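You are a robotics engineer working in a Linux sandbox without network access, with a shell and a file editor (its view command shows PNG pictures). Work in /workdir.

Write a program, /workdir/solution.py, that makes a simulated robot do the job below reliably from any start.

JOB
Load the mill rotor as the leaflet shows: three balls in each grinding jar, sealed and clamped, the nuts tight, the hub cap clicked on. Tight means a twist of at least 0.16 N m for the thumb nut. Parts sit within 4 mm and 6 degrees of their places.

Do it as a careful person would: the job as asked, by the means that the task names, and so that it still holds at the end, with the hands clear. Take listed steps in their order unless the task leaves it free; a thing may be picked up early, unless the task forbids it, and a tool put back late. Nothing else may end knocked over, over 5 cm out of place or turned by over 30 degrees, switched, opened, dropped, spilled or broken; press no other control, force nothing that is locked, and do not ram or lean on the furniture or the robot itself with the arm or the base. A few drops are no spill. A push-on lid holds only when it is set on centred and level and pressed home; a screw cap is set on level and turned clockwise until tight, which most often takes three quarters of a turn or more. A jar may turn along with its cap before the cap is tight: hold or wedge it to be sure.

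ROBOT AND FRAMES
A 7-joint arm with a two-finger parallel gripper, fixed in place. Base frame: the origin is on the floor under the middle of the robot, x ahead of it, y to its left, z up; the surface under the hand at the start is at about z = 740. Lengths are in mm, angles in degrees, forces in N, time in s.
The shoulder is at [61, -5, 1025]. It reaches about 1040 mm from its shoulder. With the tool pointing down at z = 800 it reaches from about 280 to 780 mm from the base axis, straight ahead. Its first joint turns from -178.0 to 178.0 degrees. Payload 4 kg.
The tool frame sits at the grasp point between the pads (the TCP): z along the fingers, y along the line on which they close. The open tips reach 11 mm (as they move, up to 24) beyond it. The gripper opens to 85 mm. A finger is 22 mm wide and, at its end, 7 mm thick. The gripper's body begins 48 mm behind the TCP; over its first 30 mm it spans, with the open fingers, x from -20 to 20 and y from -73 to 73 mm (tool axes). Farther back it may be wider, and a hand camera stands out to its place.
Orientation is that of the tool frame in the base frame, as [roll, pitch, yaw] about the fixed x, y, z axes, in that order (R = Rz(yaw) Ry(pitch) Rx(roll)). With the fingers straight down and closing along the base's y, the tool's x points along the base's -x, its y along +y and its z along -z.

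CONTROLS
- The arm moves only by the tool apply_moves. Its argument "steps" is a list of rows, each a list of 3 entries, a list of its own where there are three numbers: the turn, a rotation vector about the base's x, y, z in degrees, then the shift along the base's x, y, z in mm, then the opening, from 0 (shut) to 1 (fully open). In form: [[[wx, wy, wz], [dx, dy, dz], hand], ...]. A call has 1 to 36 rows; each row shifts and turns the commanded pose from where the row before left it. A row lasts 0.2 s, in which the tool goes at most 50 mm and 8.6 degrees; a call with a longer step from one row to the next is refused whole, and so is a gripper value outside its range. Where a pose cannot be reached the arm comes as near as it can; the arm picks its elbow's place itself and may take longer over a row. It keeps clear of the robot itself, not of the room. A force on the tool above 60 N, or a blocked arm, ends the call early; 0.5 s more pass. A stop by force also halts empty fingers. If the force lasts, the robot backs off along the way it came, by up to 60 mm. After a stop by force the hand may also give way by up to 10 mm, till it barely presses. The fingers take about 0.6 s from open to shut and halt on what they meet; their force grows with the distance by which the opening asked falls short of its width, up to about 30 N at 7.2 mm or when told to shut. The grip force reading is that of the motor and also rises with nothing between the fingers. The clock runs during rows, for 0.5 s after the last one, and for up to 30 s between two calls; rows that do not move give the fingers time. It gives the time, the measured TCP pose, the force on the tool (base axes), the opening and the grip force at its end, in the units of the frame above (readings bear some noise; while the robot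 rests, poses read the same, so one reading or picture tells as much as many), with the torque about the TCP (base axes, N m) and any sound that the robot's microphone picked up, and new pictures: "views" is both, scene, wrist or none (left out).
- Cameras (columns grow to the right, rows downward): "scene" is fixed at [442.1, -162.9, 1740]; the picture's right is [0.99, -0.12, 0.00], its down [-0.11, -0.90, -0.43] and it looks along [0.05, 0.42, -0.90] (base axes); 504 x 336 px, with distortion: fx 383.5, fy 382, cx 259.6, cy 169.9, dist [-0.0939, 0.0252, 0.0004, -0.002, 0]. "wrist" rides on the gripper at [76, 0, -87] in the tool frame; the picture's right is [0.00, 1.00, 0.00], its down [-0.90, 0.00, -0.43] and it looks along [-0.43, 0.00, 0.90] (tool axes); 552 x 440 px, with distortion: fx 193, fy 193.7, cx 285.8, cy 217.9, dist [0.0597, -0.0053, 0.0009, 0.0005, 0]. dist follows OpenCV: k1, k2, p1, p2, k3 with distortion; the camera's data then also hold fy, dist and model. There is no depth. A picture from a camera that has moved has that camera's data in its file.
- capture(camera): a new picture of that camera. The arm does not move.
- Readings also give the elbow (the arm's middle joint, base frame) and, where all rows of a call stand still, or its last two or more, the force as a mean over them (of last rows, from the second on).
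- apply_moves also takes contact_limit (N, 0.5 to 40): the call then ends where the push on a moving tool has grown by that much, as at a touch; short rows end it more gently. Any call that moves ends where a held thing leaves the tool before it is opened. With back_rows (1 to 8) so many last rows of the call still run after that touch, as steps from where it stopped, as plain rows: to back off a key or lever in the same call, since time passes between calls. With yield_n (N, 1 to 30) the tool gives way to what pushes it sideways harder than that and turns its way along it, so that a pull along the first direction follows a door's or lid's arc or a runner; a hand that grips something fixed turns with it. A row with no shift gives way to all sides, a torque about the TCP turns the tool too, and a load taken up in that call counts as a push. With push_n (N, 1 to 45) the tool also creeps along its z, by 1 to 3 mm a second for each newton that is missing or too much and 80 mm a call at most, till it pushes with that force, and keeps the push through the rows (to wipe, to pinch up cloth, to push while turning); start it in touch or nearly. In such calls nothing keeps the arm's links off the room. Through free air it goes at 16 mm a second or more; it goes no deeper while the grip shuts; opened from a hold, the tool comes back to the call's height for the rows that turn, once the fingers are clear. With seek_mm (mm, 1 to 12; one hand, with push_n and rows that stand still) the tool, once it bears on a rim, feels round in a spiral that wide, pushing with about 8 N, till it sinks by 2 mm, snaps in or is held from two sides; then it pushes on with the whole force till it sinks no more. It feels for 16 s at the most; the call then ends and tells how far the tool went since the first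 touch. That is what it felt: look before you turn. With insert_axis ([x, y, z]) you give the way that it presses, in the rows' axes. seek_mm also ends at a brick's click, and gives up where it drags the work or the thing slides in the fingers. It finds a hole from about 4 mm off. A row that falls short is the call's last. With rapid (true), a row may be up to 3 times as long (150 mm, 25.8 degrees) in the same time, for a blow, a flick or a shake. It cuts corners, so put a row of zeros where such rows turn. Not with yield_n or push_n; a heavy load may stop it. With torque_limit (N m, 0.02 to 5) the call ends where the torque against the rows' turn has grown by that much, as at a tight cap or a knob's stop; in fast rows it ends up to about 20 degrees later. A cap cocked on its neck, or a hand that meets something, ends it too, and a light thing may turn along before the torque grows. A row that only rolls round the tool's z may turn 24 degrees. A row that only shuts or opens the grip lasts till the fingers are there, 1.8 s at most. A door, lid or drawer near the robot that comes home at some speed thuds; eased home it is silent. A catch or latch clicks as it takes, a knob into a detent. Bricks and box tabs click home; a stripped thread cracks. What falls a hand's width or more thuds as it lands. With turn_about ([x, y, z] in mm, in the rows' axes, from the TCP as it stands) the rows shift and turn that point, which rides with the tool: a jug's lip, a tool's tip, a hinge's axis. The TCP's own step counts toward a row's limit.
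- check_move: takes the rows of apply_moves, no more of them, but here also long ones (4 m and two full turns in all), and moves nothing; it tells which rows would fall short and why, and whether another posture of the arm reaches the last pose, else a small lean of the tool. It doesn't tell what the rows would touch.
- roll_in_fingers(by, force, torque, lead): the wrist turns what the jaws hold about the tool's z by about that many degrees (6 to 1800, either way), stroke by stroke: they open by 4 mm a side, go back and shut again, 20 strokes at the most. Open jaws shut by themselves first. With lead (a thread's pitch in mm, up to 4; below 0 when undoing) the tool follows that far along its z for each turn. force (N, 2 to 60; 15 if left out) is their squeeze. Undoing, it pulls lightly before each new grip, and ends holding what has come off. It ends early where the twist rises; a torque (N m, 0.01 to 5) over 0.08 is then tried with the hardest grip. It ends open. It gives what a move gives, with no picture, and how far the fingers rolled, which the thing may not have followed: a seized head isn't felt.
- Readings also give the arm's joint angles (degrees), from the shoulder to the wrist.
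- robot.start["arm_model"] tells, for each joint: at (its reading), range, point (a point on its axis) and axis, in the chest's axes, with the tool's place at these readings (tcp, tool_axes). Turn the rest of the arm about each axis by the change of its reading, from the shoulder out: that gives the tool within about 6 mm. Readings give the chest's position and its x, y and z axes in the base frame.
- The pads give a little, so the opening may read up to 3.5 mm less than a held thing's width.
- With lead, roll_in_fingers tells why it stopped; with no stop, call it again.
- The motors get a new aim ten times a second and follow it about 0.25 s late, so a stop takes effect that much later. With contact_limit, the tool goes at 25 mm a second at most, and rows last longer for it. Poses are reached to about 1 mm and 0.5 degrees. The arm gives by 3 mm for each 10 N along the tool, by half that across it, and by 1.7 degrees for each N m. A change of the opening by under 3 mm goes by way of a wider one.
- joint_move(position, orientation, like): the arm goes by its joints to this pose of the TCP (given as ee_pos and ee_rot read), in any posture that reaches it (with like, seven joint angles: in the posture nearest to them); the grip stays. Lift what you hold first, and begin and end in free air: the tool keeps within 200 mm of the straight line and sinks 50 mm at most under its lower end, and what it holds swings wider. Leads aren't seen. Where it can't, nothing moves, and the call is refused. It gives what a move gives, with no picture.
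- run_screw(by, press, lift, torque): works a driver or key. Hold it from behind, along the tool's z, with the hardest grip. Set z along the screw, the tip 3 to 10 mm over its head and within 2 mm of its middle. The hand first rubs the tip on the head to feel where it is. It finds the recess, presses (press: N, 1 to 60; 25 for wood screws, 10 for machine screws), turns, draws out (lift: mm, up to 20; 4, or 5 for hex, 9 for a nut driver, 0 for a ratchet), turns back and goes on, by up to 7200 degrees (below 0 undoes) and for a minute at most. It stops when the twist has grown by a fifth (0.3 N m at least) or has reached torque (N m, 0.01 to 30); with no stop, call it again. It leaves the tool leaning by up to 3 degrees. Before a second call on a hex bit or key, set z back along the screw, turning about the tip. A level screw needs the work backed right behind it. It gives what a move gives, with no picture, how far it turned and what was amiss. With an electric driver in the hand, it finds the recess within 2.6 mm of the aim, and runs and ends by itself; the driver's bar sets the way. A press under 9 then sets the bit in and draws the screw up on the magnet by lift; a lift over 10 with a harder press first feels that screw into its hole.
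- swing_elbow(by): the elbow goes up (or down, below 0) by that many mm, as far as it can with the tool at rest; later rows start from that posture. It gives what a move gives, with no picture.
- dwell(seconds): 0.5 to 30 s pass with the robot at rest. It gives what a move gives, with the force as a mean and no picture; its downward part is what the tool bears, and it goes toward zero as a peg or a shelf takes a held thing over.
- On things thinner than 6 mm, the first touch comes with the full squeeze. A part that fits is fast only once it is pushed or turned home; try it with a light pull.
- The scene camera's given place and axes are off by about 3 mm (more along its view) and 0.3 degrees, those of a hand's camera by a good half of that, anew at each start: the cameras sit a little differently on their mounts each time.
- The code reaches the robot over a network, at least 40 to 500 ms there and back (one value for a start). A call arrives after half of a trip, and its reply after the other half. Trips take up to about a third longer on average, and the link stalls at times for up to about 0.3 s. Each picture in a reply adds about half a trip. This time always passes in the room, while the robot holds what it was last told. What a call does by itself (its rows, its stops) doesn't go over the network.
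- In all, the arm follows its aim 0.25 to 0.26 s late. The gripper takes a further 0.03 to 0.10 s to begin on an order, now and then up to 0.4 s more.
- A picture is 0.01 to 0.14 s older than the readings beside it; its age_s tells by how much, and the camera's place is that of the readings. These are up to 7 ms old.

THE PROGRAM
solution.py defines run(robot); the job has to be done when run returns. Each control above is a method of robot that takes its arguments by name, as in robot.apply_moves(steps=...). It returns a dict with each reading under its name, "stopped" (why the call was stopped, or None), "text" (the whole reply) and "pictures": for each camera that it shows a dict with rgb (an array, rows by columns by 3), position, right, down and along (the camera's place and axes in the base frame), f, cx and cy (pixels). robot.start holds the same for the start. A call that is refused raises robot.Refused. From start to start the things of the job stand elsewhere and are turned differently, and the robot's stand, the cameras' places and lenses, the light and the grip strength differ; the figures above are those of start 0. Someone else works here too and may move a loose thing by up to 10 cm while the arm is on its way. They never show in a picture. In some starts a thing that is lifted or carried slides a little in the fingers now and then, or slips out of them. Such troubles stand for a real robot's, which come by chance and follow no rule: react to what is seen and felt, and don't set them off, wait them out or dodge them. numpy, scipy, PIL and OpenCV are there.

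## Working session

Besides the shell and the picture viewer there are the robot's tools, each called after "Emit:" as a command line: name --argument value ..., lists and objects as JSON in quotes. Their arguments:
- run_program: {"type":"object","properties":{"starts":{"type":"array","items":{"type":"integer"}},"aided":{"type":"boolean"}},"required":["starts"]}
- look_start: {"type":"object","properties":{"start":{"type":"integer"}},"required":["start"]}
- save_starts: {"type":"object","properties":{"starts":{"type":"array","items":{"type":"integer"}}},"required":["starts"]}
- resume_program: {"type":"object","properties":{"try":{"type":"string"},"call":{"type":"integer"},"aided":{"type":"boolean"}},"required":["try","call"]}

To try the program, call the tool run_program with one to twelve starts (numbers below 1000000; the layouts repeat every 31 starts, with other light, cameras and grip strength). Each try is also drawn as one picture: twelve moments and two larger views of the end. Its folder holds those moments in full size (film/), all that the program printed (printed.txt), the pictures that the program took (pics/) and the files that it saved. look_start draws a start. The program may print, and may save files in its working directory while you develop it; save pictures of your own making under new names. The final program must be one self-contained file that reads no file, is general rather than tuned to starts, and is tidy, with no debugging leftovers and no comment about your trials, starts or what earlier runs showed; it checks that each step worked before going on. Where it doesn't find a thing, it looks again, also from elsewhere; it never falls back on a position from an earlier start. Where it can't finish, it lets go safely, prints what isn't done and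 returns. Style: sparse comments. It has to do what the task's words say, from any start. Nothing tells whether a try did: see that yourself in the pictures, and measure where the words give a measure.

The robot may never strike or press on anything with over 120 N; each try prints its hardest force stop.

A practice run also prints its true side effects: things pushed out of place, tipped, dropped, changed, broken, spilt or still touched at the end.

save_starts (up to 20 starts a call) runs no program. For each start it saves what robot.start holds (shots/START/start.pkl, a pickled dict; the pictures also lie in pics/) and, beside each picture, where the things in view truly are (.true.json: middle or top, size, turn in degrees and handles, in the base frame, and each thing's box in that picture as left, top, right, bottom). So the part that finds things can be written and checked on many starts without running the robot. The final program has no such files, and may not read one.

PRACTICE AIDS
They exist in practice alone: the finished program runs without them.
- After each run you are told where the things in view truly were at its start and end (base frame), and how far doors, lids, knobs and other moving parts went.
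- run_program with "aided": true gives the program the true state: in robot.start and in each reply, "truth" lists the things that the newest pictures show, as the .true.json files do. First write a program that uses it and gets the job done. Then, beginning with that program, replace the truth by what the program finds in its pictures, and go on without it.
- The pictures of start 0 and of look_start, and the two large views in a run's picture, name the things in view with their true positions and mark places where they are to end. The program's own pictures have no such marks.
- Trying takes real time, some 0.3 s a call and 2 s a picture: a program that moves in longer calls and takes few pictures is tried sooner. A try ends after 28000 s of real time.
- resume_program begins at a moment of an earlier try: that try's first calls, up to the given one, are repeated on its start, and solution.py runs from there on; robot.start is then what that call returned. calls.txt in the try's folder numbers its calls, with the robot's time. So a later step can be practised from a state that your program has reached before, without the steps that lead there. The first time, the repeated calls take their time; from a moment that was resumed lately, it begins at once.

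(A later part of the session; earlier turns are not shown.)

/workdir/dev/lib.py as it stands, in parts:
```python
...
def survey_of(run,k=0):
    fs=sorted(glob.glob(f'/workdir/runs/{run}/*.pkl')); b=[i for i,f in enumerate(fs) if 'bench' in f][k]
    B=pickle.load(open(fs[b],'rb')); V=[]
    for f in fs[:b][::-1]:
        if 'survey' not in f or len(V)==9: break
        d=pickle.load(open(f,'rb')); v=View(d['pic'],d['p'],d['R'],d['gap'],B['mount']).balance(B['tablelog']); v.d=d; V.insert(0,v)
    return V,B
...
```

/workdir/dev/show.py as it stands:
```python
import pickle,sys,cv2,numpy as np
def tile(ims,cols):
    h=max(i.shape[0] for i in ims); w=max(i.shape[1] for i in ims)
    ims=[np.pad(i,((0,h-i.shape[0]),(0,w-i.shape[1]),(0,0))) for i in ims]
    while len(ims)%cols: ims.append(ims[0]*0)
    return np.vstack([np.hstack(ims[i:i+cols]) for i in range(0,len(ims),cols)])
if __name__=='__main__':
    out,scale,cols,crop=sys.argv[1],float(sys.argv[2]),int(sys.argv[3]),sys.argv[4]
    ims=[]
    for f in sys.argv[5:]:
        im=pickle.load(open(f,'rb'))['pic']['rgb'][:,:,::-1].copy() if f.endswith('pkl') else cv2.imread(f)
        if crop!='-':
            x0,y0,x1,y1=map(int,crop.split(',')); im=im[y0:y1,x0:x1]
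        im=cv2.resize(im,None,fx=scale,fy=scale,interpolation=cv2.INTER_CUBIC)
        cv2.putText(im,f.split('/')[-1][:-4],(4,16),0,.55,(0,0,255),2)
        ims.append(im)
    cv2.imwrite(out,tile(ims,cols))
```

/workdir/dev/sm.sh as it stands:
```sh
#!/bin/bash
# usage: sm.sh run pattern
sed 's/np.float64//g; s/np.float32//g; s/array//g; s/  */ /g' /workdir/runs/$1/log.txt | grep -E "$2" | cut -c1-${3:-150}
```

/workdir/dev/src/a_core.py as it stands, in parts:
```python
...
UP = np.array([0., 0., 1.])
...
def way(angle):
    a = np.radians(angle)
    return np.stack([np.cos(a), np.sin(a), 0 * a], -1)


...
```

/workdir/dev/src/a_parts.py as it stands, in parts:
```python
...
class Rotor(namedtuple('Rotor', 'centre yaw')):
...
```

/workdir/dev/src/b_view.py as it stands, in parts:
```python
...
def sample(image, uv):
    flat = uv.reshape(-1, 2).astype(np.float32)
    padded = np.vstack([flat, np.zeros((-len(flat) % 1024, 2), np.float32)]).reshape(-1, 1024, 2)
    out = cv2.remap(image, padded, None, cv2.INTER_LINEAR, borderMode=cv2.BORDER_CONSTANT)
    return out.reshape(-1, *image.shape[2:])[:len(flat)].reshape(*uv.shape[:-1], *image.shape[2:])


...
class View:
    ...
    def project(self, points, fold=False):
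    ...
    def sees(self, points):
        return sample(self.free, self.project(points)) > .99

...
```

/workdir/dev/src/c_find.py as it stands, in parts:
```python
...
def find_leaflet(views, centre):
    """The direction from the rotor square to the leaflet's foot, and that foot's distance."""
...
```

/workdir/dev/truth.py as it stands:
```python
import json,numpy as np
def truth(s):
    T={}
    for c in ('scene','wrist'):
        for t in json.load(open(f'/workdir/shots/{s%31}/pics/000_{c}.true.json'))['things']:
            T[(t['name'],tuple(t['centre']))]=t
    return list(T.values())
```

```bash
cd /workdir/dev; for s in 1 2 3 5 6 7; do echo "== $s"; ./sm.sh 025_start$s "TUMBLED|anyhow|fresh|RIGHT|grip|STOOD|TROUBLE|TEXT|REFUSED|no |mess|heard" 210; done
```

```text
== 1
grip 52.0 52
TUMBLED jar -35 70 6 [615.03 60.29 740. ]
grip 27.6 28.5
TUMBLED thumb nut 60 -30 2 [627.03 452.29 740. ]
grip 24.1 24
TUMBLED hub cap -35 70 6 [683.03 -5.71 740. ]
anyhow jar [792.24 -88.73 740. ] 0.29/157/-58 0.29/157/-3 0.28/92/-137 0.26/26/147 0.25/154/-21 0.24/25/86
fresh jar [630.89 58.2 ] 0.99999624
anyhow jar [630.89 58.2 740. ] 0.49/89/-93 0.48/89/-93 0.48/89/-93 0.34/96/86 0.34/96/86 0.29/126/-84
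anyhow thumb nut [1180.5 -159.97 740. ] 0.78/5/108 0.76/5/126 0.74/87/137 0.71/88/136 0.70/168/103 0.63/89/136
anyhow hub cap [687.65 18.15 740. ] 0.51/7/-152 0.44/8/-60 0.39/90/167 0.35/172/56 0.34/173/120 0.33/39/87
anyhow jar [627.4 62.5 740. ] 0.51/89/-94 0.50/89/-94 0.50/89/-94 0.35/92/86 0.26/160/-132 0.22/133/168
RIGHT jar [627.26 61.82 766.33] 89 -94 8.4 [ 51.8 18.24 14. -15. -4. 0. ] -94 -> [608.97 77.31 776.15] -69 60 14.102958682436167
grip 51.5 51.8
anyhow jar [614.89 62.2 740. ] 0.54/0/-158 0.24/50/-21 0.22/156/-137 0.22/152/150 0.22/48/-5 0.22/153/-145
STOOD jar
== 2
grip 51.0 52
TUMBLED jar -30 60 2 [554.19 416.61 740. ]
grip 51.1 53
TUMBLED lid -30 60 2 [618.19 -73.39 740. ]
grip 23.8 24
TUMBLED hub cap -35 70 6 [432.19 298.61 740. ]
fresh jar [554.15 402.8 ] 0.99999994
anyhow jar [554.15 402.8 740. ] 0.54/88/141 0.54/88/141 0.36/86/-42 0.33/89/-45 0.24/130/127 0.22/97/-142
anyhow lid [357.77 223.7 748. ] 0.49/174/-49 0.49/172/155 0.44/172/105 0.38/152/172 0.35/91/127 0.35/91/127
anyhow hub cap [421.94 285.31 740. ] 0.64/93/-39 0.62/92/-38 0.62/92/-38 0.58/87/142 0.57/87/142 0.33/97/-132
anyhow jar [552.58 412.1 740. ] 0.46/90/139 0.46/90/139 0.32/92/-40 0.32/92/-40 0.23/160/180 0.20/161/160
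RIGHT jar [552.85 411.5 766.08] 90 139 7.1 [ 51.8 14.04 14. -35. 4. 0. ] 139 -> [468.55 316.88 782.32] 114 50 4.621661412822164
grip 51.4 51.8
anyhow jar [464.15 326.8 740. ] 0.49/0/135 0.23/176/151 0.20/47/-95 0.19/157/151 0.18/50/69 0.18/130/-43
STOOD jar
anyhow hub cap [423.39 284.13 740. ] 0.49/93/142 0.49/88/140 0.47/93/-39 0.45/93/-40 0.34/2/-13 0.31/21/-25
RIGHT hub cap [424.28 283.16 752.41] 93 142 19.9 [24 2 7 55 -4 0] -38 -> [519.44 162.29 769.39] -84 -35 -2.708840437341678
grip 23.8 24
REFUSED it found no way there; nothing moved
anyhow hub cap [518.15 174.8 740. ] 0.43/5/27 0.38/176/-153 0.36/22/-178 0.32/159/1 0.30/20/-148 0.29/158/-0
STOOD hub cap
== 3
grip 50.4 52
TUMBLED jar -30 60 2 [603.8 186.47 740. ]
grip 51.8 53
TUMBLED lid 60 -30 2 [365.8 508.47 740. ]
grip 23.6 24
TUMBLED hub cap -30 60 2 [297.8 448.47 740. ]
anyhow jar [648.04 -89.57 740. ] 0.40/151/-22 0.39/157/-45 0.28/178/-95 0.26/50/-157 0.22/42/-159 0.21/95/21
fresh jar [599.94 184.56] 0.99999976
anyhow jar [599.94 184.56 740. ] 0.49/88/-81 0.48/88/-81 0.25/93/99 0.25/100/-171 0.23/154/-104 0.22/155/-81
fresh lid [323.94 516.56] 0.9526902
anyhow lid [323.94 516.56 740. ] 0.68/178/-99 0.67/178/-92 0.64/178/118 0.52/175/-53 0.31/135/159 0.28/84/134
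anyhow hub cap [301.26 447.45 740. ] 0.71/96/-37 0.69/96/-37 0.69/95/-37 0.63/85/143 0.63/85/143 0.62/85/143
anyhow jar [601.74 188.18 740. ] 0.50/90/-81 0.50/90/-81 0.38/93/99 0.22/90/-89 0.22/158/-121 0.20/156/-140
RIGHT jar [601.49 188.13 766.07] 90 -81 5.9 [ 51.8 14.04 14. -35. 4. 0. ] -81 -> [616.02 111.24 782.32] -80 50 4.639523869730567
grip 50.7 51.8
anyhow jar [617.94 100.56 740. ] 0.55/0/-157 0.20/155/-125 0.17/52/17 0.17/90/159 0.17/157/-36 0.16/50/-3
STOOD jar
anyhow lid [319.01 522.53 740. ] 0.71/180/-102 0.49/169/-132 0.36/154/121 0.33/158/-81 0.29/87/-76 0.27/90/146
RIGHT lid [319.31 523.34 751. ] 180 -102 26.2 [ 51.6 3. 14. -35. -4. 0. ] -20 -> [352.97 516.36 769.69] -31 55 90.0
grip 51.1 51.6
anyhow lid [365.94 508.56 740. ] 0.54/92/-31 0.53/92/-31 0.53/92/-31 0.41/87/149 0.41/87/149 0.32/88/148
RIGHT lid [365.93 504.38 765.88] 92 -31 9.0 [51.6 10.02 14. 45. 0. 0. ] 149 -> [464.32 477.67 767.57] 139 -35 -12.038300414247146
grip 52.4 51.6
anyhow lid [467.94 474.56 740. ] 0.63/0/-121 0.26/28/-46 0.22/27/-92 0.21/90/133 0.21/90/102 0.21/30/-106
STOOD lid
anyhow hub cap [302.82 446.61 740. ] 0.55/87/-38 0.51/93/143 0.51/87/-37 0.51/87/-37 0.49/93/143 0.32/87/54
RIGHT hub cap [304.03 445.61 752.4 ] 87 -38 8.6 [24 2 14 45 -4 0] 142 -> [295.61 458.45 769.58] 137 -35 -7.376734238855704
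grip 22.2 24
anyhow hub cap [303.94 450.56 740. ] 0.61/3/-178 0.53/2/47 0.50/177/5 0.36/173/-173 0.30/151/-10 0.29/23/70
STOOD hub cap
== 5
grip 52.1 53
TUMBLED lid -30 60 2 [ 748.48 -106.02 740. ]
no put
no put
anyhow lid [722.16 -69.93 740. ] 0.69/178/35 0.69/178/14 0.67/178/31 0.64/178/28 0.31/134/15 0.30/135/14
anyhow lid [720.63 -70.48 740. ] 0.70/179/-161 0.32/153/-153 0.32/152/-33 0.29/160/-1 0.25/135/176 0.24/10/41
RIGHT lid [720.51 -70.57 751. ] 180 -161 35.4 [ 51.6 3. 14. -35. -4. 0. ] 120 -> [603.16 -15.55 769.69] -108 55 90.0
grip 52.2 51.6
anyhow lid [598.44 -29.94 740. ] 0.64/179/-175 0.39/156/85 0.39/156/49 0.33/156/127 0.30/141/-92 0.29/139/167
RIGHT lid [581.01 -49.35 751. ] 180 -175 33.2 [51.6 3. 14. 55. 4. 0. ] -70 -> [782.15 -71.89 774.84] -110 -35 -90.0
grip 51.9 51.6
anyhow lid [786.44 -59.94 740. ] 0.12/93/-110 0.11/91/-126 0.11/89/67 0.10/86/-129 0.10/90/64 0.10/88/-139
TROUBLE the fallen lid is not where it was seen
anyhow lid [803.16 -5.6 740. ] 0.75/179/57 0.75/178/99 0.74/178/110 0.71/178/15 0.27/141/50 0.22/44/-168
anyhow lid [800.14 -7.77 740. ] 0.65/179/-56 0.33/141/59 0.30/155/113 0.30/150/41 0.27/155/-36 0.25/91/104
RIGHT lid [800.2 -8.25 751. ] 180 -56 29.0 [51.6 3. 14. 55. 8. 0. ] 70 -> [599.33 -19.11 770.84] 87 -35 -90.0
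grip 51.9 51.6
anyhow lid [598.58 -31.79 740. ] 0.42/170/112 0.38/171/94 0.38/164/168 0.33/143/150 0.32/143/132 0.30/166/-90
RIGHT lid [604.73 -58. 751. ] 180 112 42.5 [ 51.6 3. 14. -35. -4. 0. ] 80 -> [599.47 -16.67 769.69] -93 55 90.0
grip 52.6 51.6
anyhow lid [598.58 -31.79 740. ] 0.67/180/-129 0.38/155/104 0.37/154/130 0.36/155/-110 0.28/135/-123 0.27/137/66
RIGHT lid [601.24 -40.06 751. ] 180 -129 35.1 [ 51.6 3. 14. -35. -4. 0. ] 60 -> [599.47 -16.67 769.69] -93 55 90.0
grip 52.1 51.6
anyhow lid [598.58 -31.79 740. ] 0.59/93/-95 0.59/92/-95 0.57/92/-95 0.42/88/85 0.41/88/85 0.17/51/86
RIGHT lid [604.05 -32.87 765.9 ] 93 -95 16.6 [ 51.6 18.09 14. -15. 0. 0. ] -95 -> [737.28 -95.82 771.18] -54 50 27.75226583528979
grip 51.1 51.6
anyhow lid [ 744.58 -105.79 740. ] 0.61/1/-138 0.21/29/85 0.21/93/119 0.20/96/-131 0.19/146/13 0.19/95/64
STOOD lid
== 6
mess trouble the jar is not where it was seen
 TEXT 18 ['out of reach, approached as far as the arm can: row 5 (row 5: joint 6 at its end (1 is at the shoulder); short by 2.0 mm and 3.0 degrees)']
mess trouble the arm does not reach its aim
grip 23.9 24
TUMBLED hub cap -30 60 2 [516.06 446.66 740. ]
anyhow jar [413.49 336.7 740. ] 0.29/17/20 0.28/4/20 0.26/21/35 0.25/88/91 0.24/159/-145 0.24/130/-122
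fresh lid [556.12 540.61] 1.0
anyhow lid [556.12 540.61 740. ] 0.70/2/-112 0.32/29/-82 0.32/85/102 0.32/28/-82 0.29/93/-80 0.29/41/-90
anyhow hub cap [515.84 448.75 740. ] 0.55/90/-36 0.54/89/-36 0.50/89/144 0.46/95/-35 0.45/98/-121 0.42/46/-58
anyhow hub cap [517.79 447.97 740. ] 0.49/87/145 0.48/87/145 0.48/93/-35 0.48/93/-35 0.47/87/145 0.46/89/-35
RIGHT hub cap [517.06 447.44 752.47] 87 145 10.2 [ 24 2 14 -30 4 0] 145 -> [755.66 15.54 767.61] 47 45 11.919423287900031
grip 23.7 24
anyhow hub cap [764.12 24.61 740. ] 0.55/1/45 0.45/178/-145 0.32/92/-91 0.31/92/-92 0.31/92/-91 0.29/21/105
STOOD hub cap
== 7
grip 52.1 52
TUMBLED jar -35 70 15 [553.41 488.72 740. ]
grip 52.0 53
TUMBLED lid -35 70 15 [679.41 94.72 740. ]
grip 23.8 24
TUMBLED hub cap -30 60 2 [473.41 424.72 740. ]
anyhow jar [788.38 -59.04 740. ] 0.27/93/25 0.27/92/24 0.26/175/5 0.22/161/-27 0.22/156/18 0.22/128/-60
fresh jar [619.42 428.75] 0.86386746
anyhow jar [619.42 428.75 740. ] 0.31/172/12 0.26/19/-120 0.25/1/148 0.25/30/167 0.24/90/100 0.23/98/135
fresh jar [675.42 58.75] 0.8517342
anyhow jar [675.42 58.75 740. ] 0.35/151/-85 0.33/151/-15 0.28/81/99 0.27/158/102 0.24/133/-22 0.22/179/113
fresh jar [423.42 430.75] 0.5634824
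anyhow jar [423.42 430.75 740. ] 0.24/91/51 0.21/94/47 0.16/84/-132 0.13/84/134 0.13/129/-149 0.12/45/134
fresh jar [417.42 440.75] 0.40742978
anyhow jar [417.42 440.75 740. ] 0.16/158/92 0.15/130/165 0.12/145/-161 0.12/44/136 0.11/42/-18 0.10/83/122
fresh jar [423.42 300.75] 0.38347444
anyhow jar [423.42 300.75 740. ] 0.21/28/0 0.20/131/163 0.20/96/-134 0.19/94/-68 0.19/151/-179 0.19/133/-175
anyhow jar [423.42 300.75 748. ] 0.22/87/-77 0.21/174/125 0.20/88/80 0.18/132/160 0.18/149/-180 0.17/124/-179
anyhow lid [673.38 50.11 740. ] 0.57/178/-88 0.38/158/75 0.36/158/-70 0.33/157/-54 0.27/24/-106 0.27/137/-45
anyhow thumb nut [663.1 11. 740. ] 0.70/1/-144 0.69/1/-140 0.68/1/169 0.67/1/-142 0.37/91/114 0.35/36/104
anyhow hub cap [474.43 424.18 740. ] 0.67/86/-35 0.58/94/-34 0.58/94/-35 0.57/86/146 0.54/86/145 0.51/87/144
anyhow jar [672.87 57. 740. ] 0.28/179/-126 0.23/157/141 0.21/153/65 0.20/153/124 0.18/29/-94 0.17/24/-70
TROUBLE the fallen jar is not where it was seen
anyhow jar [621.94 435.97 740. ] 0.33/1/-89 0.31/179/18 0.30/149/93 0.28/20/-105 0.26/19/-175 0.25/90/100
fresh jar [621.51 428.64] 0.8658736
anyhow jar [621.51 428.64 740. ] 0.36/1/-92 0.32/179/6 0.26/96/122 0.26/96/122 0.25/90/99 0.25/21/-99
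fresh jar [675.51 56.64] 0.85033363
anyhow jar [675.51 56.64 740. ] 0.34/152/-82 0.30/153/-5 0.27/176/132 0.25/151/-38 0.24/131/-23 0.23/25/90
fresh jar [421.51 432.64] 0.60027593
anyhow jar [421.51 432.64 740. ] 0.21/92/49 0.16/124/-180 0.16/132/-149 0.15/105/-44 0.13/157/89 0.13/105/-44
fresh jar [413.51 440.64] 0.46636438
anyhow jar [413.51 440.64 740. ] 0.19/127/-147 0.16/29/16 0.16/155/84 0.14/105/-44 0.13/26/-97 0.13/146/171
fresh jar [405.51 280.64] 0.3507949
anyhow jar [405.51 280.64 740. ] 0.25/173/103 0.21/131/99 0.20/92/-8 0.19/138/134 0.19/46/-67 0.19/49/141
anyhow jar [405.51 280.64 748. ] 0.27/149/110 0.24/134/135 0.23/95/-131 0.22/130/102 0.21/174/137 0.21/5/-109
anyhow lid [673.79 51.27 740. ] 0.56/178/-44 0.36/158/73 0.33/160/-70 0.30/156/-47 0.28/23/-113 0.28/137/-45
anyhow thumb nut [663.29 10.96 740. ] 0.67/1/94 0.67/1/7 0.66/1/-5 0.62/1/-31 0.37/38/90 0.36/91/86
anyhow hub cap [474.64 424.28 740. ] 0.63/94/-36 0.63/94/-36 0.62/94/-36 0.58/86/144 0.57/86/144 0.57/86/144
anyhow lid [673.49 52.44 740. ] 0.54/178/80 0.37/167/179 0.32/154/128 0.30/153/160 0.25/24/-54 0.24/137/161
RIGHT lid [673.11 52.36 751. ] 180 80 28.7 [ 51.6 3. 14. -35. -8. 0. ] -70 -> [681.79 79.67 765.69] 99 55 90.0
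grip 52.0 51.6
anyhow lid [679.51 94.64 740. ] 0.41/92/97 0.40/92/97 0.30/88/-82 0.24/92/99 0.18/89/-77 0.17/90/-92
RIGHT lid [675.37 94.88 765.87] 92 97 14.7 [ 51.6 18. 14. -20. 0. 0. ] 97 -> [681.6 80.95 766.27] 99 55 16.846736756370973
grip 51.1 51.6
anyhow lid [679.51 94.64 740. ] 0.57/0/-138 0.24/170/105 0.20/148/83 0.20/28/-111 0.20/131/-75 0.19/152/-49
STOOD lid
anyhow hub cap [475.87 423.25 740. ] 0.45/85/-37 0.45/91/144 0.44/95/143 0.42/85/-38 0.40/94/143 0.39/85/-38
RIGHT hub cap [477.3 421.91 752.77] 85 -37 10.7 [ 24. 4.77 14. -15. 4. 0. ] -37 -> [533.96 492.52 764.31] -30 60 9.784929249323682
grip 23.5 24
anyhow hub cap [547.51 484.64 740. ] 0.57/2/-179 0.48/7/51 0.47/177/-10 0.33/21/-40 0.31/156/143 0.29/88/151
STOOD hub cap
```

```bash
cd /workdir/dev; cat lib.py t30.py t33.py; for s in 2 6 7; do echo "== $s"; ./sm.sh 025_start$s "^ (jar|lid|hub|thumb)" 210; done; grep -n -B3 -A6 joint ../runs/025_start2/calls.log | cut -c1-200 | tail -40
```

```text
import glob,pickle,sys,os,numpy as np
np.set_printoptions(precision=2,suppress=True,linewidth=200)
sys.path.insert(0,'/workdir/dev')
from show import tile
from truth import truth
for _f in sorted(glob.glob('/workdir/dev/src/*.py')): exec(compile(open(_f).read(),_f,'exec'))
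def mount0(d):
    c=d['pic']; R=d['R']; A=np.array([c['right'],c['down'],c['along']]).T
    return np.r_[(np.array(c['position'])-d['p'])@R, Rotation.from_matrix(R.T@A).as_rotvec(degrees=True)]
def load(f,mount=None):
    d=pickle.load(open(f,'rb')); v=View(d['pic'],d['p'],d['R'],d['gap'],mount0(d) if mount is None else mount); v.d=d; return v
def overlay(v,P,k=3,pad=10,mask=False):
    uv,_,ok=v.normals(P)
    x0,y0,x1,y1=np.clip(np.r_[uv[ok].min(0)-pad,uv[ok].max(0)+pad].astype(int),0,[552,440,552,440])
    im=v.picture['rgb'][:,:,::-1].copy()
    if mask: im[v.free<.5,1]|=64
    im=cv2.resize(im[y0:y1,x0:x1],None,fx=k,fy=k,interpolation=cv2.INTER_CUBIC)
    for u in uv[ok]: cv2.circle(im,tuple(np.round(((u-[x0,y0]+.5)*k-.5)*16).astype(int)),10,(255,0,255),-1,cv2.LINE_AA,4)
    return im
def ld(f):
    d=pickle.load(open(f,'rb'))
    v=View(d['pic'],d['p'],d['R'],d['gap'],d['mount']).balance(d['tablelog']); v.d=d; return v
def survey_of(run,k=0):
    fs=sorted(glob.glob(f'/workdir/runs/{run}/*.pkl')); b=[i for i,f in enumerate(fs) if 'bench' in f][k]
    B=pickle.load(open(fs[b],'rb')); V=[]
    for f in fs[:b][::-1]:
        if 'survey' not in f or len(V)==9: break
        d=pickle.load(open(f,'rb')); v=View(d['pic'],d['p'],d['R'],d['gap'],B['mount']).balance(B['tablelog']); v.d=d; V.insert(0,v)
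    return V,B
log=lambda *a: print('   ',*a)
class _A: pass
def job_of(run,k=0,ndone=None):
    """A Job with the bench of the k-th survey."""
    V,B=survey_of(run,k); j=Job.__new__(Job); j.arm=_A(); j.arm.aim=Pose(UP,20,0); j.rotor=Rotor(*B['rotor'])
    j.bench=Bench(V,j.rotor,find_leaflet(V[:3],j.rotor.centre),{k.name:k.count for k in KINDS},[])
    j.bench.parts=[p for p in j.bench.parts if p.score>.35]
    j.done,j.todo=SEATS[:ndone],SEATS[ndone:]; j.bosses=[]; j.bumps=[]; j.V=V
    return j
from lib import *
# crops round a point in all survey views: run k x y z [half]
run,k=sys.argv[1],int(sys.argv[2]); p=np.array(list(map(float,sys.argv[3:6]))); h=float(sys.argv[6]) if len(sys.argv)>6 else 55
V,B=survey_of(run,k); ims=[]
for v in V:
    if not v.sees(p[None])[0]: continue
    uv=v.project(p[None])[0]; r=int(h*193/np.linalg.norm(v.eye-p)*1.2)
    im=cv2.getRectSubPix(np.ascontiguousarray(v.picture['rgb'][:,:,::-1]),(2*r,2*r),tuple(map(float,uv)))
    ims.append(cv2.resize(im,(260,260),interpolation=cv2.INTER_CUBIC))
cv2.imwrite(sys.argv[7] if len(sys.argv)>7 else '/workdir/v/a.png',tile(ims,6))
from lib import *
import time
def bench(run,k,first=None,less={}):
    V,B=survey_of(run,k); R=Rotor(*B['rotor']); w={x.name:x.count-less.get(x.name,0) for x in KINDS}
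    return Bench(V,R,find_leaflet(V[:3],R.centre),w,[],first)
if __name__=='__main__':
  for run,k,less in [('020_start10',1,{'jar':1,'hub cap':1}),('020_start25',2,{'jar':2,'hub cap':1,'ball':6,'seal ring':2,'lid':2,'clamp bar':2,'thumb nut':3}),('022_start13',1,{}),('022_start28',1,{}),('022_start29',1,{}),('022_start5',1,{})]:
    print('==',run); f=bench(run,0); t=time.time(); b=bench(run,k,f,less); print(round(time.time()-t))
    for kind in KINDS:
        if kind.bores: print(' ',kind.name,*[f'{p.score:.2f}{p.middle.round()}{round(p.lean) or ""}' for p in b.parts if p.kind is kind])
== 2
 jar 0.66[591. 332. 740.] 0.53[543. 384. 740.] 0.19[ 789. -131. 740.] 
 lid 0.82[520. 277. 740.] 0.74[441. 319. 740.] 0.20[358. 223. 748.] 
 thumb nut 0.96[767. -64. 740.] 0.96[651. -8. 740.] 0.88[971. 70. 740.] 0.78[546. -56. 740.] 0.19[948. -73. 740.] 
 hub cap 0.64[452. 46. 740.] 
 jar 0.67[591. 332. 740.] 0.54[574. 395. 766.]88 
 lid 0.81[520. 277. 740.] 0.49[365. 226. 770.]180 
 thumb nut 0.97[650. -8. 740.] 0.95[767. -63. 740.] 0.91[546. -56. 740.] 0.91[971. 71. 740.] 
 hub cap 0.64[416. 290. 753.]93 
== 6
 jar 0.51[443. 389. 740.] 0.51[535. 349. 740.] 0.18[754. -94. 740.] 
 lid 0.77[480. 290. 740.] 0.48[567. 551. 740.] 0.18[292. 246. 748.] 
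 thumb nut 0.95[665. -13. 740.] 0.94[832. 53. 740.] 0.92[600. -48. 740.] 0.90[732. -40. 740.] 0.17[ 766. -206. 740.] 
 hub cap 0.72[443. 173. 740.] 
 jar 0.49[535. 349. 740.] 0.43[413. 337. 740.] 
 lid 0.78[480. 291. 740.] 0.70[568. 553. 740.] 
 thumb nut 0.90[665. -13. 740.] 0.88[600. -48. 740.] 0.87[832. 53. 740.] 0.86[732. -40. 740.] 
 hub cap 0.55[511. 453. 752.]90 
== 7
 jar 0.48[569. 477. 740.] 0.44[548. 396. 740.] 0.25[789. -59. 740.] 
 lid 0.67[435. 416. 740.] 0.63[512. 313. 740.] 0.15[948. -3. 740.] 
 thumb nut 0.87[598. 33. 740.] 0.86[622. -31. 740.] 0.82[664. 14. 740.] 0.80[690. -47. 740.] 0.17[904. -66. 740.] 
 hub cap 0.66[414. 189. 740.] 
 jar 0.42[548. 396. 740.] 0.35[672. 70. 798.]151 0.31[628. 429. 795.]180 
 lid 0.67[512. 313. 740.] 0.57[673. 52. 762.]180 
 thumb nut 0.86[598. 33. 740.] 0.84[622. -31. 740.] 0.79[663. 11. 740.] 0.78[690. -47. 740.] 
 hub cap 0.67[470. 427. 752.]86 
 jar 0.41[548. 396. 740.] 0.36[622. 437. 740.] 0.27[390. 296. 805.]149 
 lid 0.70[512. 313. 740.] 0.56[673. 52. 762.]180 
 thumb nut 0.86[622. -30. 740.] 0.83[598. 33. 740.] 0.82[690. -47. 740.] 0.76[663. 11. 740.] 
 hub cap 0.63[469. 429. 753.]94 
26-26 86.5 20  [446.1 316.6 819.9] [179.9, 30.2, -40.1] F [0.3, -0.2, -0.4] [-0.02, 0.05, 0.02] g 65.5 0.0 j [28, 49, 9, 84, -36, 68, -42]  
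27-27 87.7 2  [447.7 314.4 797.6] [179.9, 30.2, -40.1] F [0.6, 0.4, 0.3] [0.04, -0.01, 0.02] g 65.5 0.0 j [28, 51, 9, 84, -36, 66, -40]  
28-28 89.8 7 {'contact_limit': 6} [446.2 314.6 765.4] [179.9, 30.2, -40.1] F [1.0, 0.3, 0.6] [-0.03, 0.02, -0.01] g 65.5 0.0 j [27, 54, 8, 85, -37, 63, -38]  
29-29 91.4 1  [446.5 314.6 765.5] [-180.0, 30.2, -40.1] F [-0.8, -0.2, 0.1] [-0.01, 0.01, 0.05] g 51.1 25.1 j [27, 54, 8, 85, -37, 63, -38]  
30-30 92.5 2  [446.7 314.3 779.5] [-180.0, 30.1, -40.0] F [-0.1, 0.3, -0.8] [0.01, -0.01, 0.02] g 51.1 24.5 j [28, 53, 8, 85, -37, 64, -39]  
31-31 98.5 25  [613.5 -86.6 798.5] [179.7, -59.9, 72.7] F [0.2, 0.1, -1.4] [-0.06, 0.03, 0.02] g 51.1 25.4 j [-64, 86, -68, 74, 13, 59, 97]  
--
33-33 101.1 1  [613.9 -86.1 773.4] [179.7, -59.9, 72.7] F [0.0, -0.1, -0.2] [-0.05, 0.01, 0.01] g 65.1 0.1 j [-63, 89, -66, 72, 14, 58, 99]  
34-34 102.5 4  [614.2 -86.5 844.1] [179.7, -59.7, 72.7] F [0.4, 0.4, 0.3] [-0.05, 0.01, -0.05] g 65.1 0.1 j [-64, 82, -69, 74, 11, 60, 94]  
35-35 106.1 14  [ 454.4  -62.1 1089.8] [-180.0, -0.1, 72.3] F [-1.0, -0.7, 0.2] [-0.02, -0.07, 0.01] g 36.2 0.0 j [-54, 24, -68, 83, 22, 87, 59]  
36:36 110.0 0 joint [ 454.7  -61.7 1088.8] [-179.8, 0.1, -8.9] F [0.3, 0.0, -0.5] [0.05, 0.0, -0.01] g 36.2 0.0 j [-10, 12, -1, 85, 0, 83, 0]  
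37-37 114.5 19  [456.4  55.5 820.6] [-180.0, 34.8, 66.6] F [-0.1, -0.4, 0.3] [0.01, -0.01, 0.03] g 36.2 0.1 j [17, 48, -14, 91, 32, 74, 20]  
38-38 115.7 2  [456.4  55.1 796.5] [179.9, 34.8, 66.5] F [-0.2, 0.7, -0.3] [-0.04, 0.01, -0.01] g 36.2 0.1 j [17, 51, -13, 92, 33, 71, 19]  
39-39 117.5 6 {'contact_limit': 6} [455.7  55.  769.4] [-180.0, 34.8, 66.6] F [-0.2, -0.1, 0.9] [0.0, -0.02, 0.0] g 36.2 0.1 j [17, 54, -12, 92, 34, 69, 17]  
40-40 118.6 1  [455.7  55.1 769.3] [179.9, 34.8, 66.6] F [0.0, 0.3, -0.1] [0.01, -0.01, 0.02] g 23.8 24.7 j [17, 54, -12, 92, 34, 68, 17]  
41-41 119.7 2  [456.8  56.  783. ] [179.9, 34.7, 66.6] F [0.1, -0.5, -0.7] [0.02, -0.01, 0.01] g 23.8 25.0 j [17, 52, -13, 92, 33, 70, 18]  
42-42 125.4 24  [422.  316.7 796.2] [-179.4, -70.2, -62.0] F [0.2, 0.4, 0.3] [0.01, 0.01, -0.03] g 23.8 24.9 j [93, 87, 61, 65, -4, 85, -115]  
--
44-44 127.9 1  [423.  316.2 770.7] [-179.8, -70.2, -61.6] F [-1.2, 0.2, 0.1] [0.04, -0.04, -0.03] g 35.6 0.1 j [92, 90, 60, 64, -4, 84, -116]  
45-45 129.4 4  [422.6 316.6 842.1] [-179.8, -70.1, -61.6] F [0.2, -0.2, 0.6] [0.02, -0.01, 0.01] g 35.6 0.0 j [94, 83, 62, 68, -1, 85, -112]  
46-46 133.1 15  [ 361.   263.7 1089.4] [179.9, -0.1, -61.2] F [-0.1, 0.1, 0.4] [0.01, 0.0, 0.03] g 35.6 0.0 j [89, 19, 67, 86, -17, 86, -83]  
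47:47 138.1 0 joint [ 361.6  262.3 1088.9] [180.0, 0.2, 41.3] F [0.2, -0.4, -0.5] [0.0, 0.0, 0.0] g 35.6 0.1 j [41, 12, 0, 85, 0, 83, 0]  
48-48 141.4 7  [ 641.6  195.7 1050.6] [180.0, -0.3, 18.5] F [-0.5, -0.2, 0.4] [0.0, -0.01, 0.0] g 85.3 0.0 j [21, 46, 8, 37, -6, 97, 2]  
49-49 143.9 4  [640.8 197.1 960.2] [179.9, -8.3, 18.5] F [-0.1, 0.8, 0.6] [0.0, 0.04, -0.01] g 85.3 0.0 j [22, 39, 7, 67, -5, 66, 3]  
50-50 147.1 12  [641.3 196.1 915.2] [-180.0, -0.2, 98.4] F [-0.3, -1.1, -0.9] [-0.01, -0.02, -0.03] g 85.3 0.1 j [13, 48, -12, 58, 9, 75, 75]  
51-51 152.2 22  [641.2 194.9 914.7] [179.9, 0.0, -61.5] F [0.0, 0.3, -0.2] [-0.01, -0.02, 0.0] g 85.3 0.0 j [29, 49, 24, 59, -19, 76, -69]  
52-52 153.6 1  [640.2 194.2 939.6] [179.9, 0.0, -61.5] F [0.4, 1.0, 0.5] [-0.02, 0.02, -0.02] g 84.8 0.0 j [29, 47, 25, 56, -18, 80, -70]  
53-53 157.2 15  [486.9 337.1 939.5] [179.8, -23.7, 38.0] F [-0.3, 1.5, 0.6] [0.01, -0.01, 0.0] g 85.2 0.1 j [38, 24, 0, 103, 1, 30, -1]  
--
86-86 272.5 1  [519.  162.7 768. ] [179.7, 34.7, -84.3] F [-0.1, -0.3, 0.0] [-0.02, -0.01, 0.02] g 30.8 0.0 j [-35, 69, -60, 99, -147, -39, 69]  
87-87 273.6 2  [518.9 162.1 803.9] [179.8, 34.6, -84.3] F [0.5, 0.6, 0.3] [-0.05, 0.0, -0.05] g 30.8 0.1 j [-36, 66, -63, 99, -150, -42, 69]  
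88-88 276.6 12  [ 436.4  132.7 1089.5] [-179.8, -0.3, -84.4] F [1.0, 0.4, -0.2] [-0.01, 0.02, 0.01] g 85.1 0.1 j [-29, 31, -82, 84, -149, -91, 45]  
89:89 282.8 0 joint [ 641.9  372.4 1452.6] [-2.9, 78.7, 47.7] F [-1.2, -0.7, 0.2] [-0.01, 0.01, -0.01] g 85.1 0.0 j [-26, 32, -79, 82, -146, 10, -2]  
90:90 290.9 0 joint [ 716.1  231.8 1307.9] [-179.5, -73.0, 19.2] F [0.3, -0.3, -0.6] [0.02, -0.03, -0.01] g 85.1 0.1 j [18, 12, -2, 85, -1, 10, 1]  
91:91 295.5 0 joint [ 436.5  133.3 1089.1] [-179.8, 0.0, 19.6] F [-0.1, 0.1, 0.4] [0.03, -0.01, -0.01] g 85.1 0.1 j [18, 12, -2, 85, 0, 83, 0]  
92-92 300.4 21  [517.2 189.1 844.4] [179.9, 0.1, -79.4] F [0.7, -0.5, -0.8] [0.02, 0.0, 0.02] g 85.1 0.1 j [31, 38, 14, 94, -12, 50, -92]  
93-93 304.8 18  [504.6 168.9 795.9] [179.9, 0.1, 20.9] F [0.8, 0.0, 0.0] [0.02, 0.0, -0.01] g 85.1 0.1 j [14, 41, -10, 99, 10, 41, -9]  
94-94 309.2 18  [526.1 161.4 846.5] [179.8, -0.1, 120.9] F [0.2, -0.1, -0.2] [0.04, -0.03, 0.0] g 85.1 0.1 j [-4, 44, -39, 93, 32, 55, 76]  
95-95 313.1 9  [ 438.6  130.5 1090.4] [179.8, 0.0, 120.8] F [0.3, 0.5, -0.1] [0.01, -0.02, 0.02] g 85.1 0.0 j [-16, 18, -48, 84, 13, 84, 89]  
96:96 318.4 0 joint [ 437.6  130.9 1089. ] [179.8, 0.3, 19.0] F [0.6, 0.4, 0.0] [-0.01, 0.06, 0.01] g 85.1 0.0 j [16, 12, -4, 84, 1, 83, -1]  
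```

```bash
cd /workdir/dev; python3 t30.py 025_start7 1 622 436 780 70 /workdir/v/a.png
```

```text
(no output)
```

View /workdir/v/a.png

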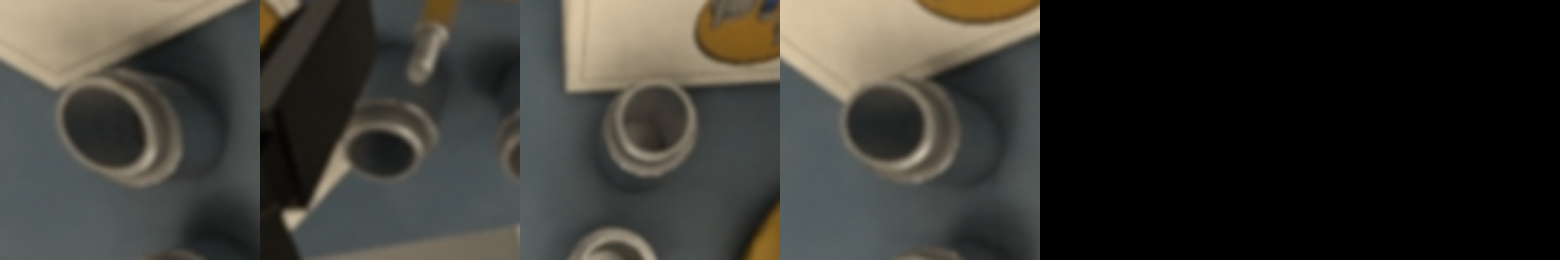

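```bash
cd /workdir; ls v | head -50; ls runs/025_start7 | head -30; ls runs | head -20; cat start0/pics/000_scene.json | head -30
```

```text
a.png
b.png
c.png
sc0.png
sc12.png
sc18.png
sc24.png
sc30.png
sc6.png
001_survey.pkl
002_survey.pkl
003_survey.pkl
004_survey.pkl
005_survey.pkl
006_survey.pkl
007_survey.pkl
008_survey.pkl
009_survey.pkl
010_bench.pkl
011_hover.pkl
012_hover.pkl
013_hover.pkl
014_survey.pkl
015_survey.pkl
016_survey.pkl
017_survey.pkl
018_survey.pkl
019_survey.pkl
020_survey.pkl
021_survey.pkl
022_survey.pkl
023_bench.pkl
024_close.pkl
025_close.pkl
026_close.pkl
027_survey.pkl
028_survey.pkl
029_survey.pkl
030_survey.pkl
004_start0
005_start0
006_start0
007_start0
008_start0
009_start1
009_start11
009_start12
009_start22
009_start24
009_start5
010_start0
011_start0
012_start0
013_start0
014_start3
015_start3
015_start7
016_start0
016_start12
{"position": [442.1, -162.9, 1740.0], "right": [0.9922, -0.125, 0.0], "down": [-0.113, -0.8968, -0.4277], "along": [0.0535, 0.4243, -0.9039], "f": 383.5, "cx": 259.6, "cy": 169.9, "fy": 382.0, "dist": [-0.0939, 0.0252, 0.0004, -0.002, 0], "model": "radial", "age_s": 0.082}
```

View /workdir/start0/pics/000_scene.png

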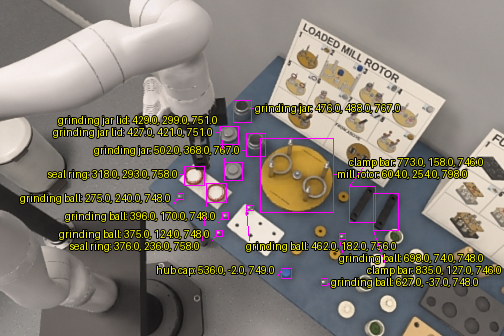

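```bash
cd /workdir/dev; cat > t34.py <<'EOF'
from lib import *
ims=[]
for run in sys.argv[1:]:
    V,B=survey_of(run,0); R=Rotor(*B['rotor']); d,foot=find_leaflet(V[:3],R.centre)
    u,w=np.meshgrid(np.arange(-230,230,.6),np.arange(320,0,-.6))
    P=R.centre+foot*way(d)+u[...,None]*way(d-90)+w[...,None]*(way(d)*.5+UP*.866)
    best=max(V,key=lambda v:v.sees(P[::10,::10]).mean()*(1/np.linalg.norm(v.eye-P[300,380]))**.5)
    ims.append(sample(np.ascontiguousarray(best.picture['rgb'][:,:,::-1]),best.project(P)))
cv2.imwrite('/workdir/v/a.png',np.vstack([np.hstack(ims[:2]),np.hstack(ims[2:4])]))
EOF
python3 t34.py 025_start1 025_start3 025_start5 020_start10
```

```text
(no output)
```

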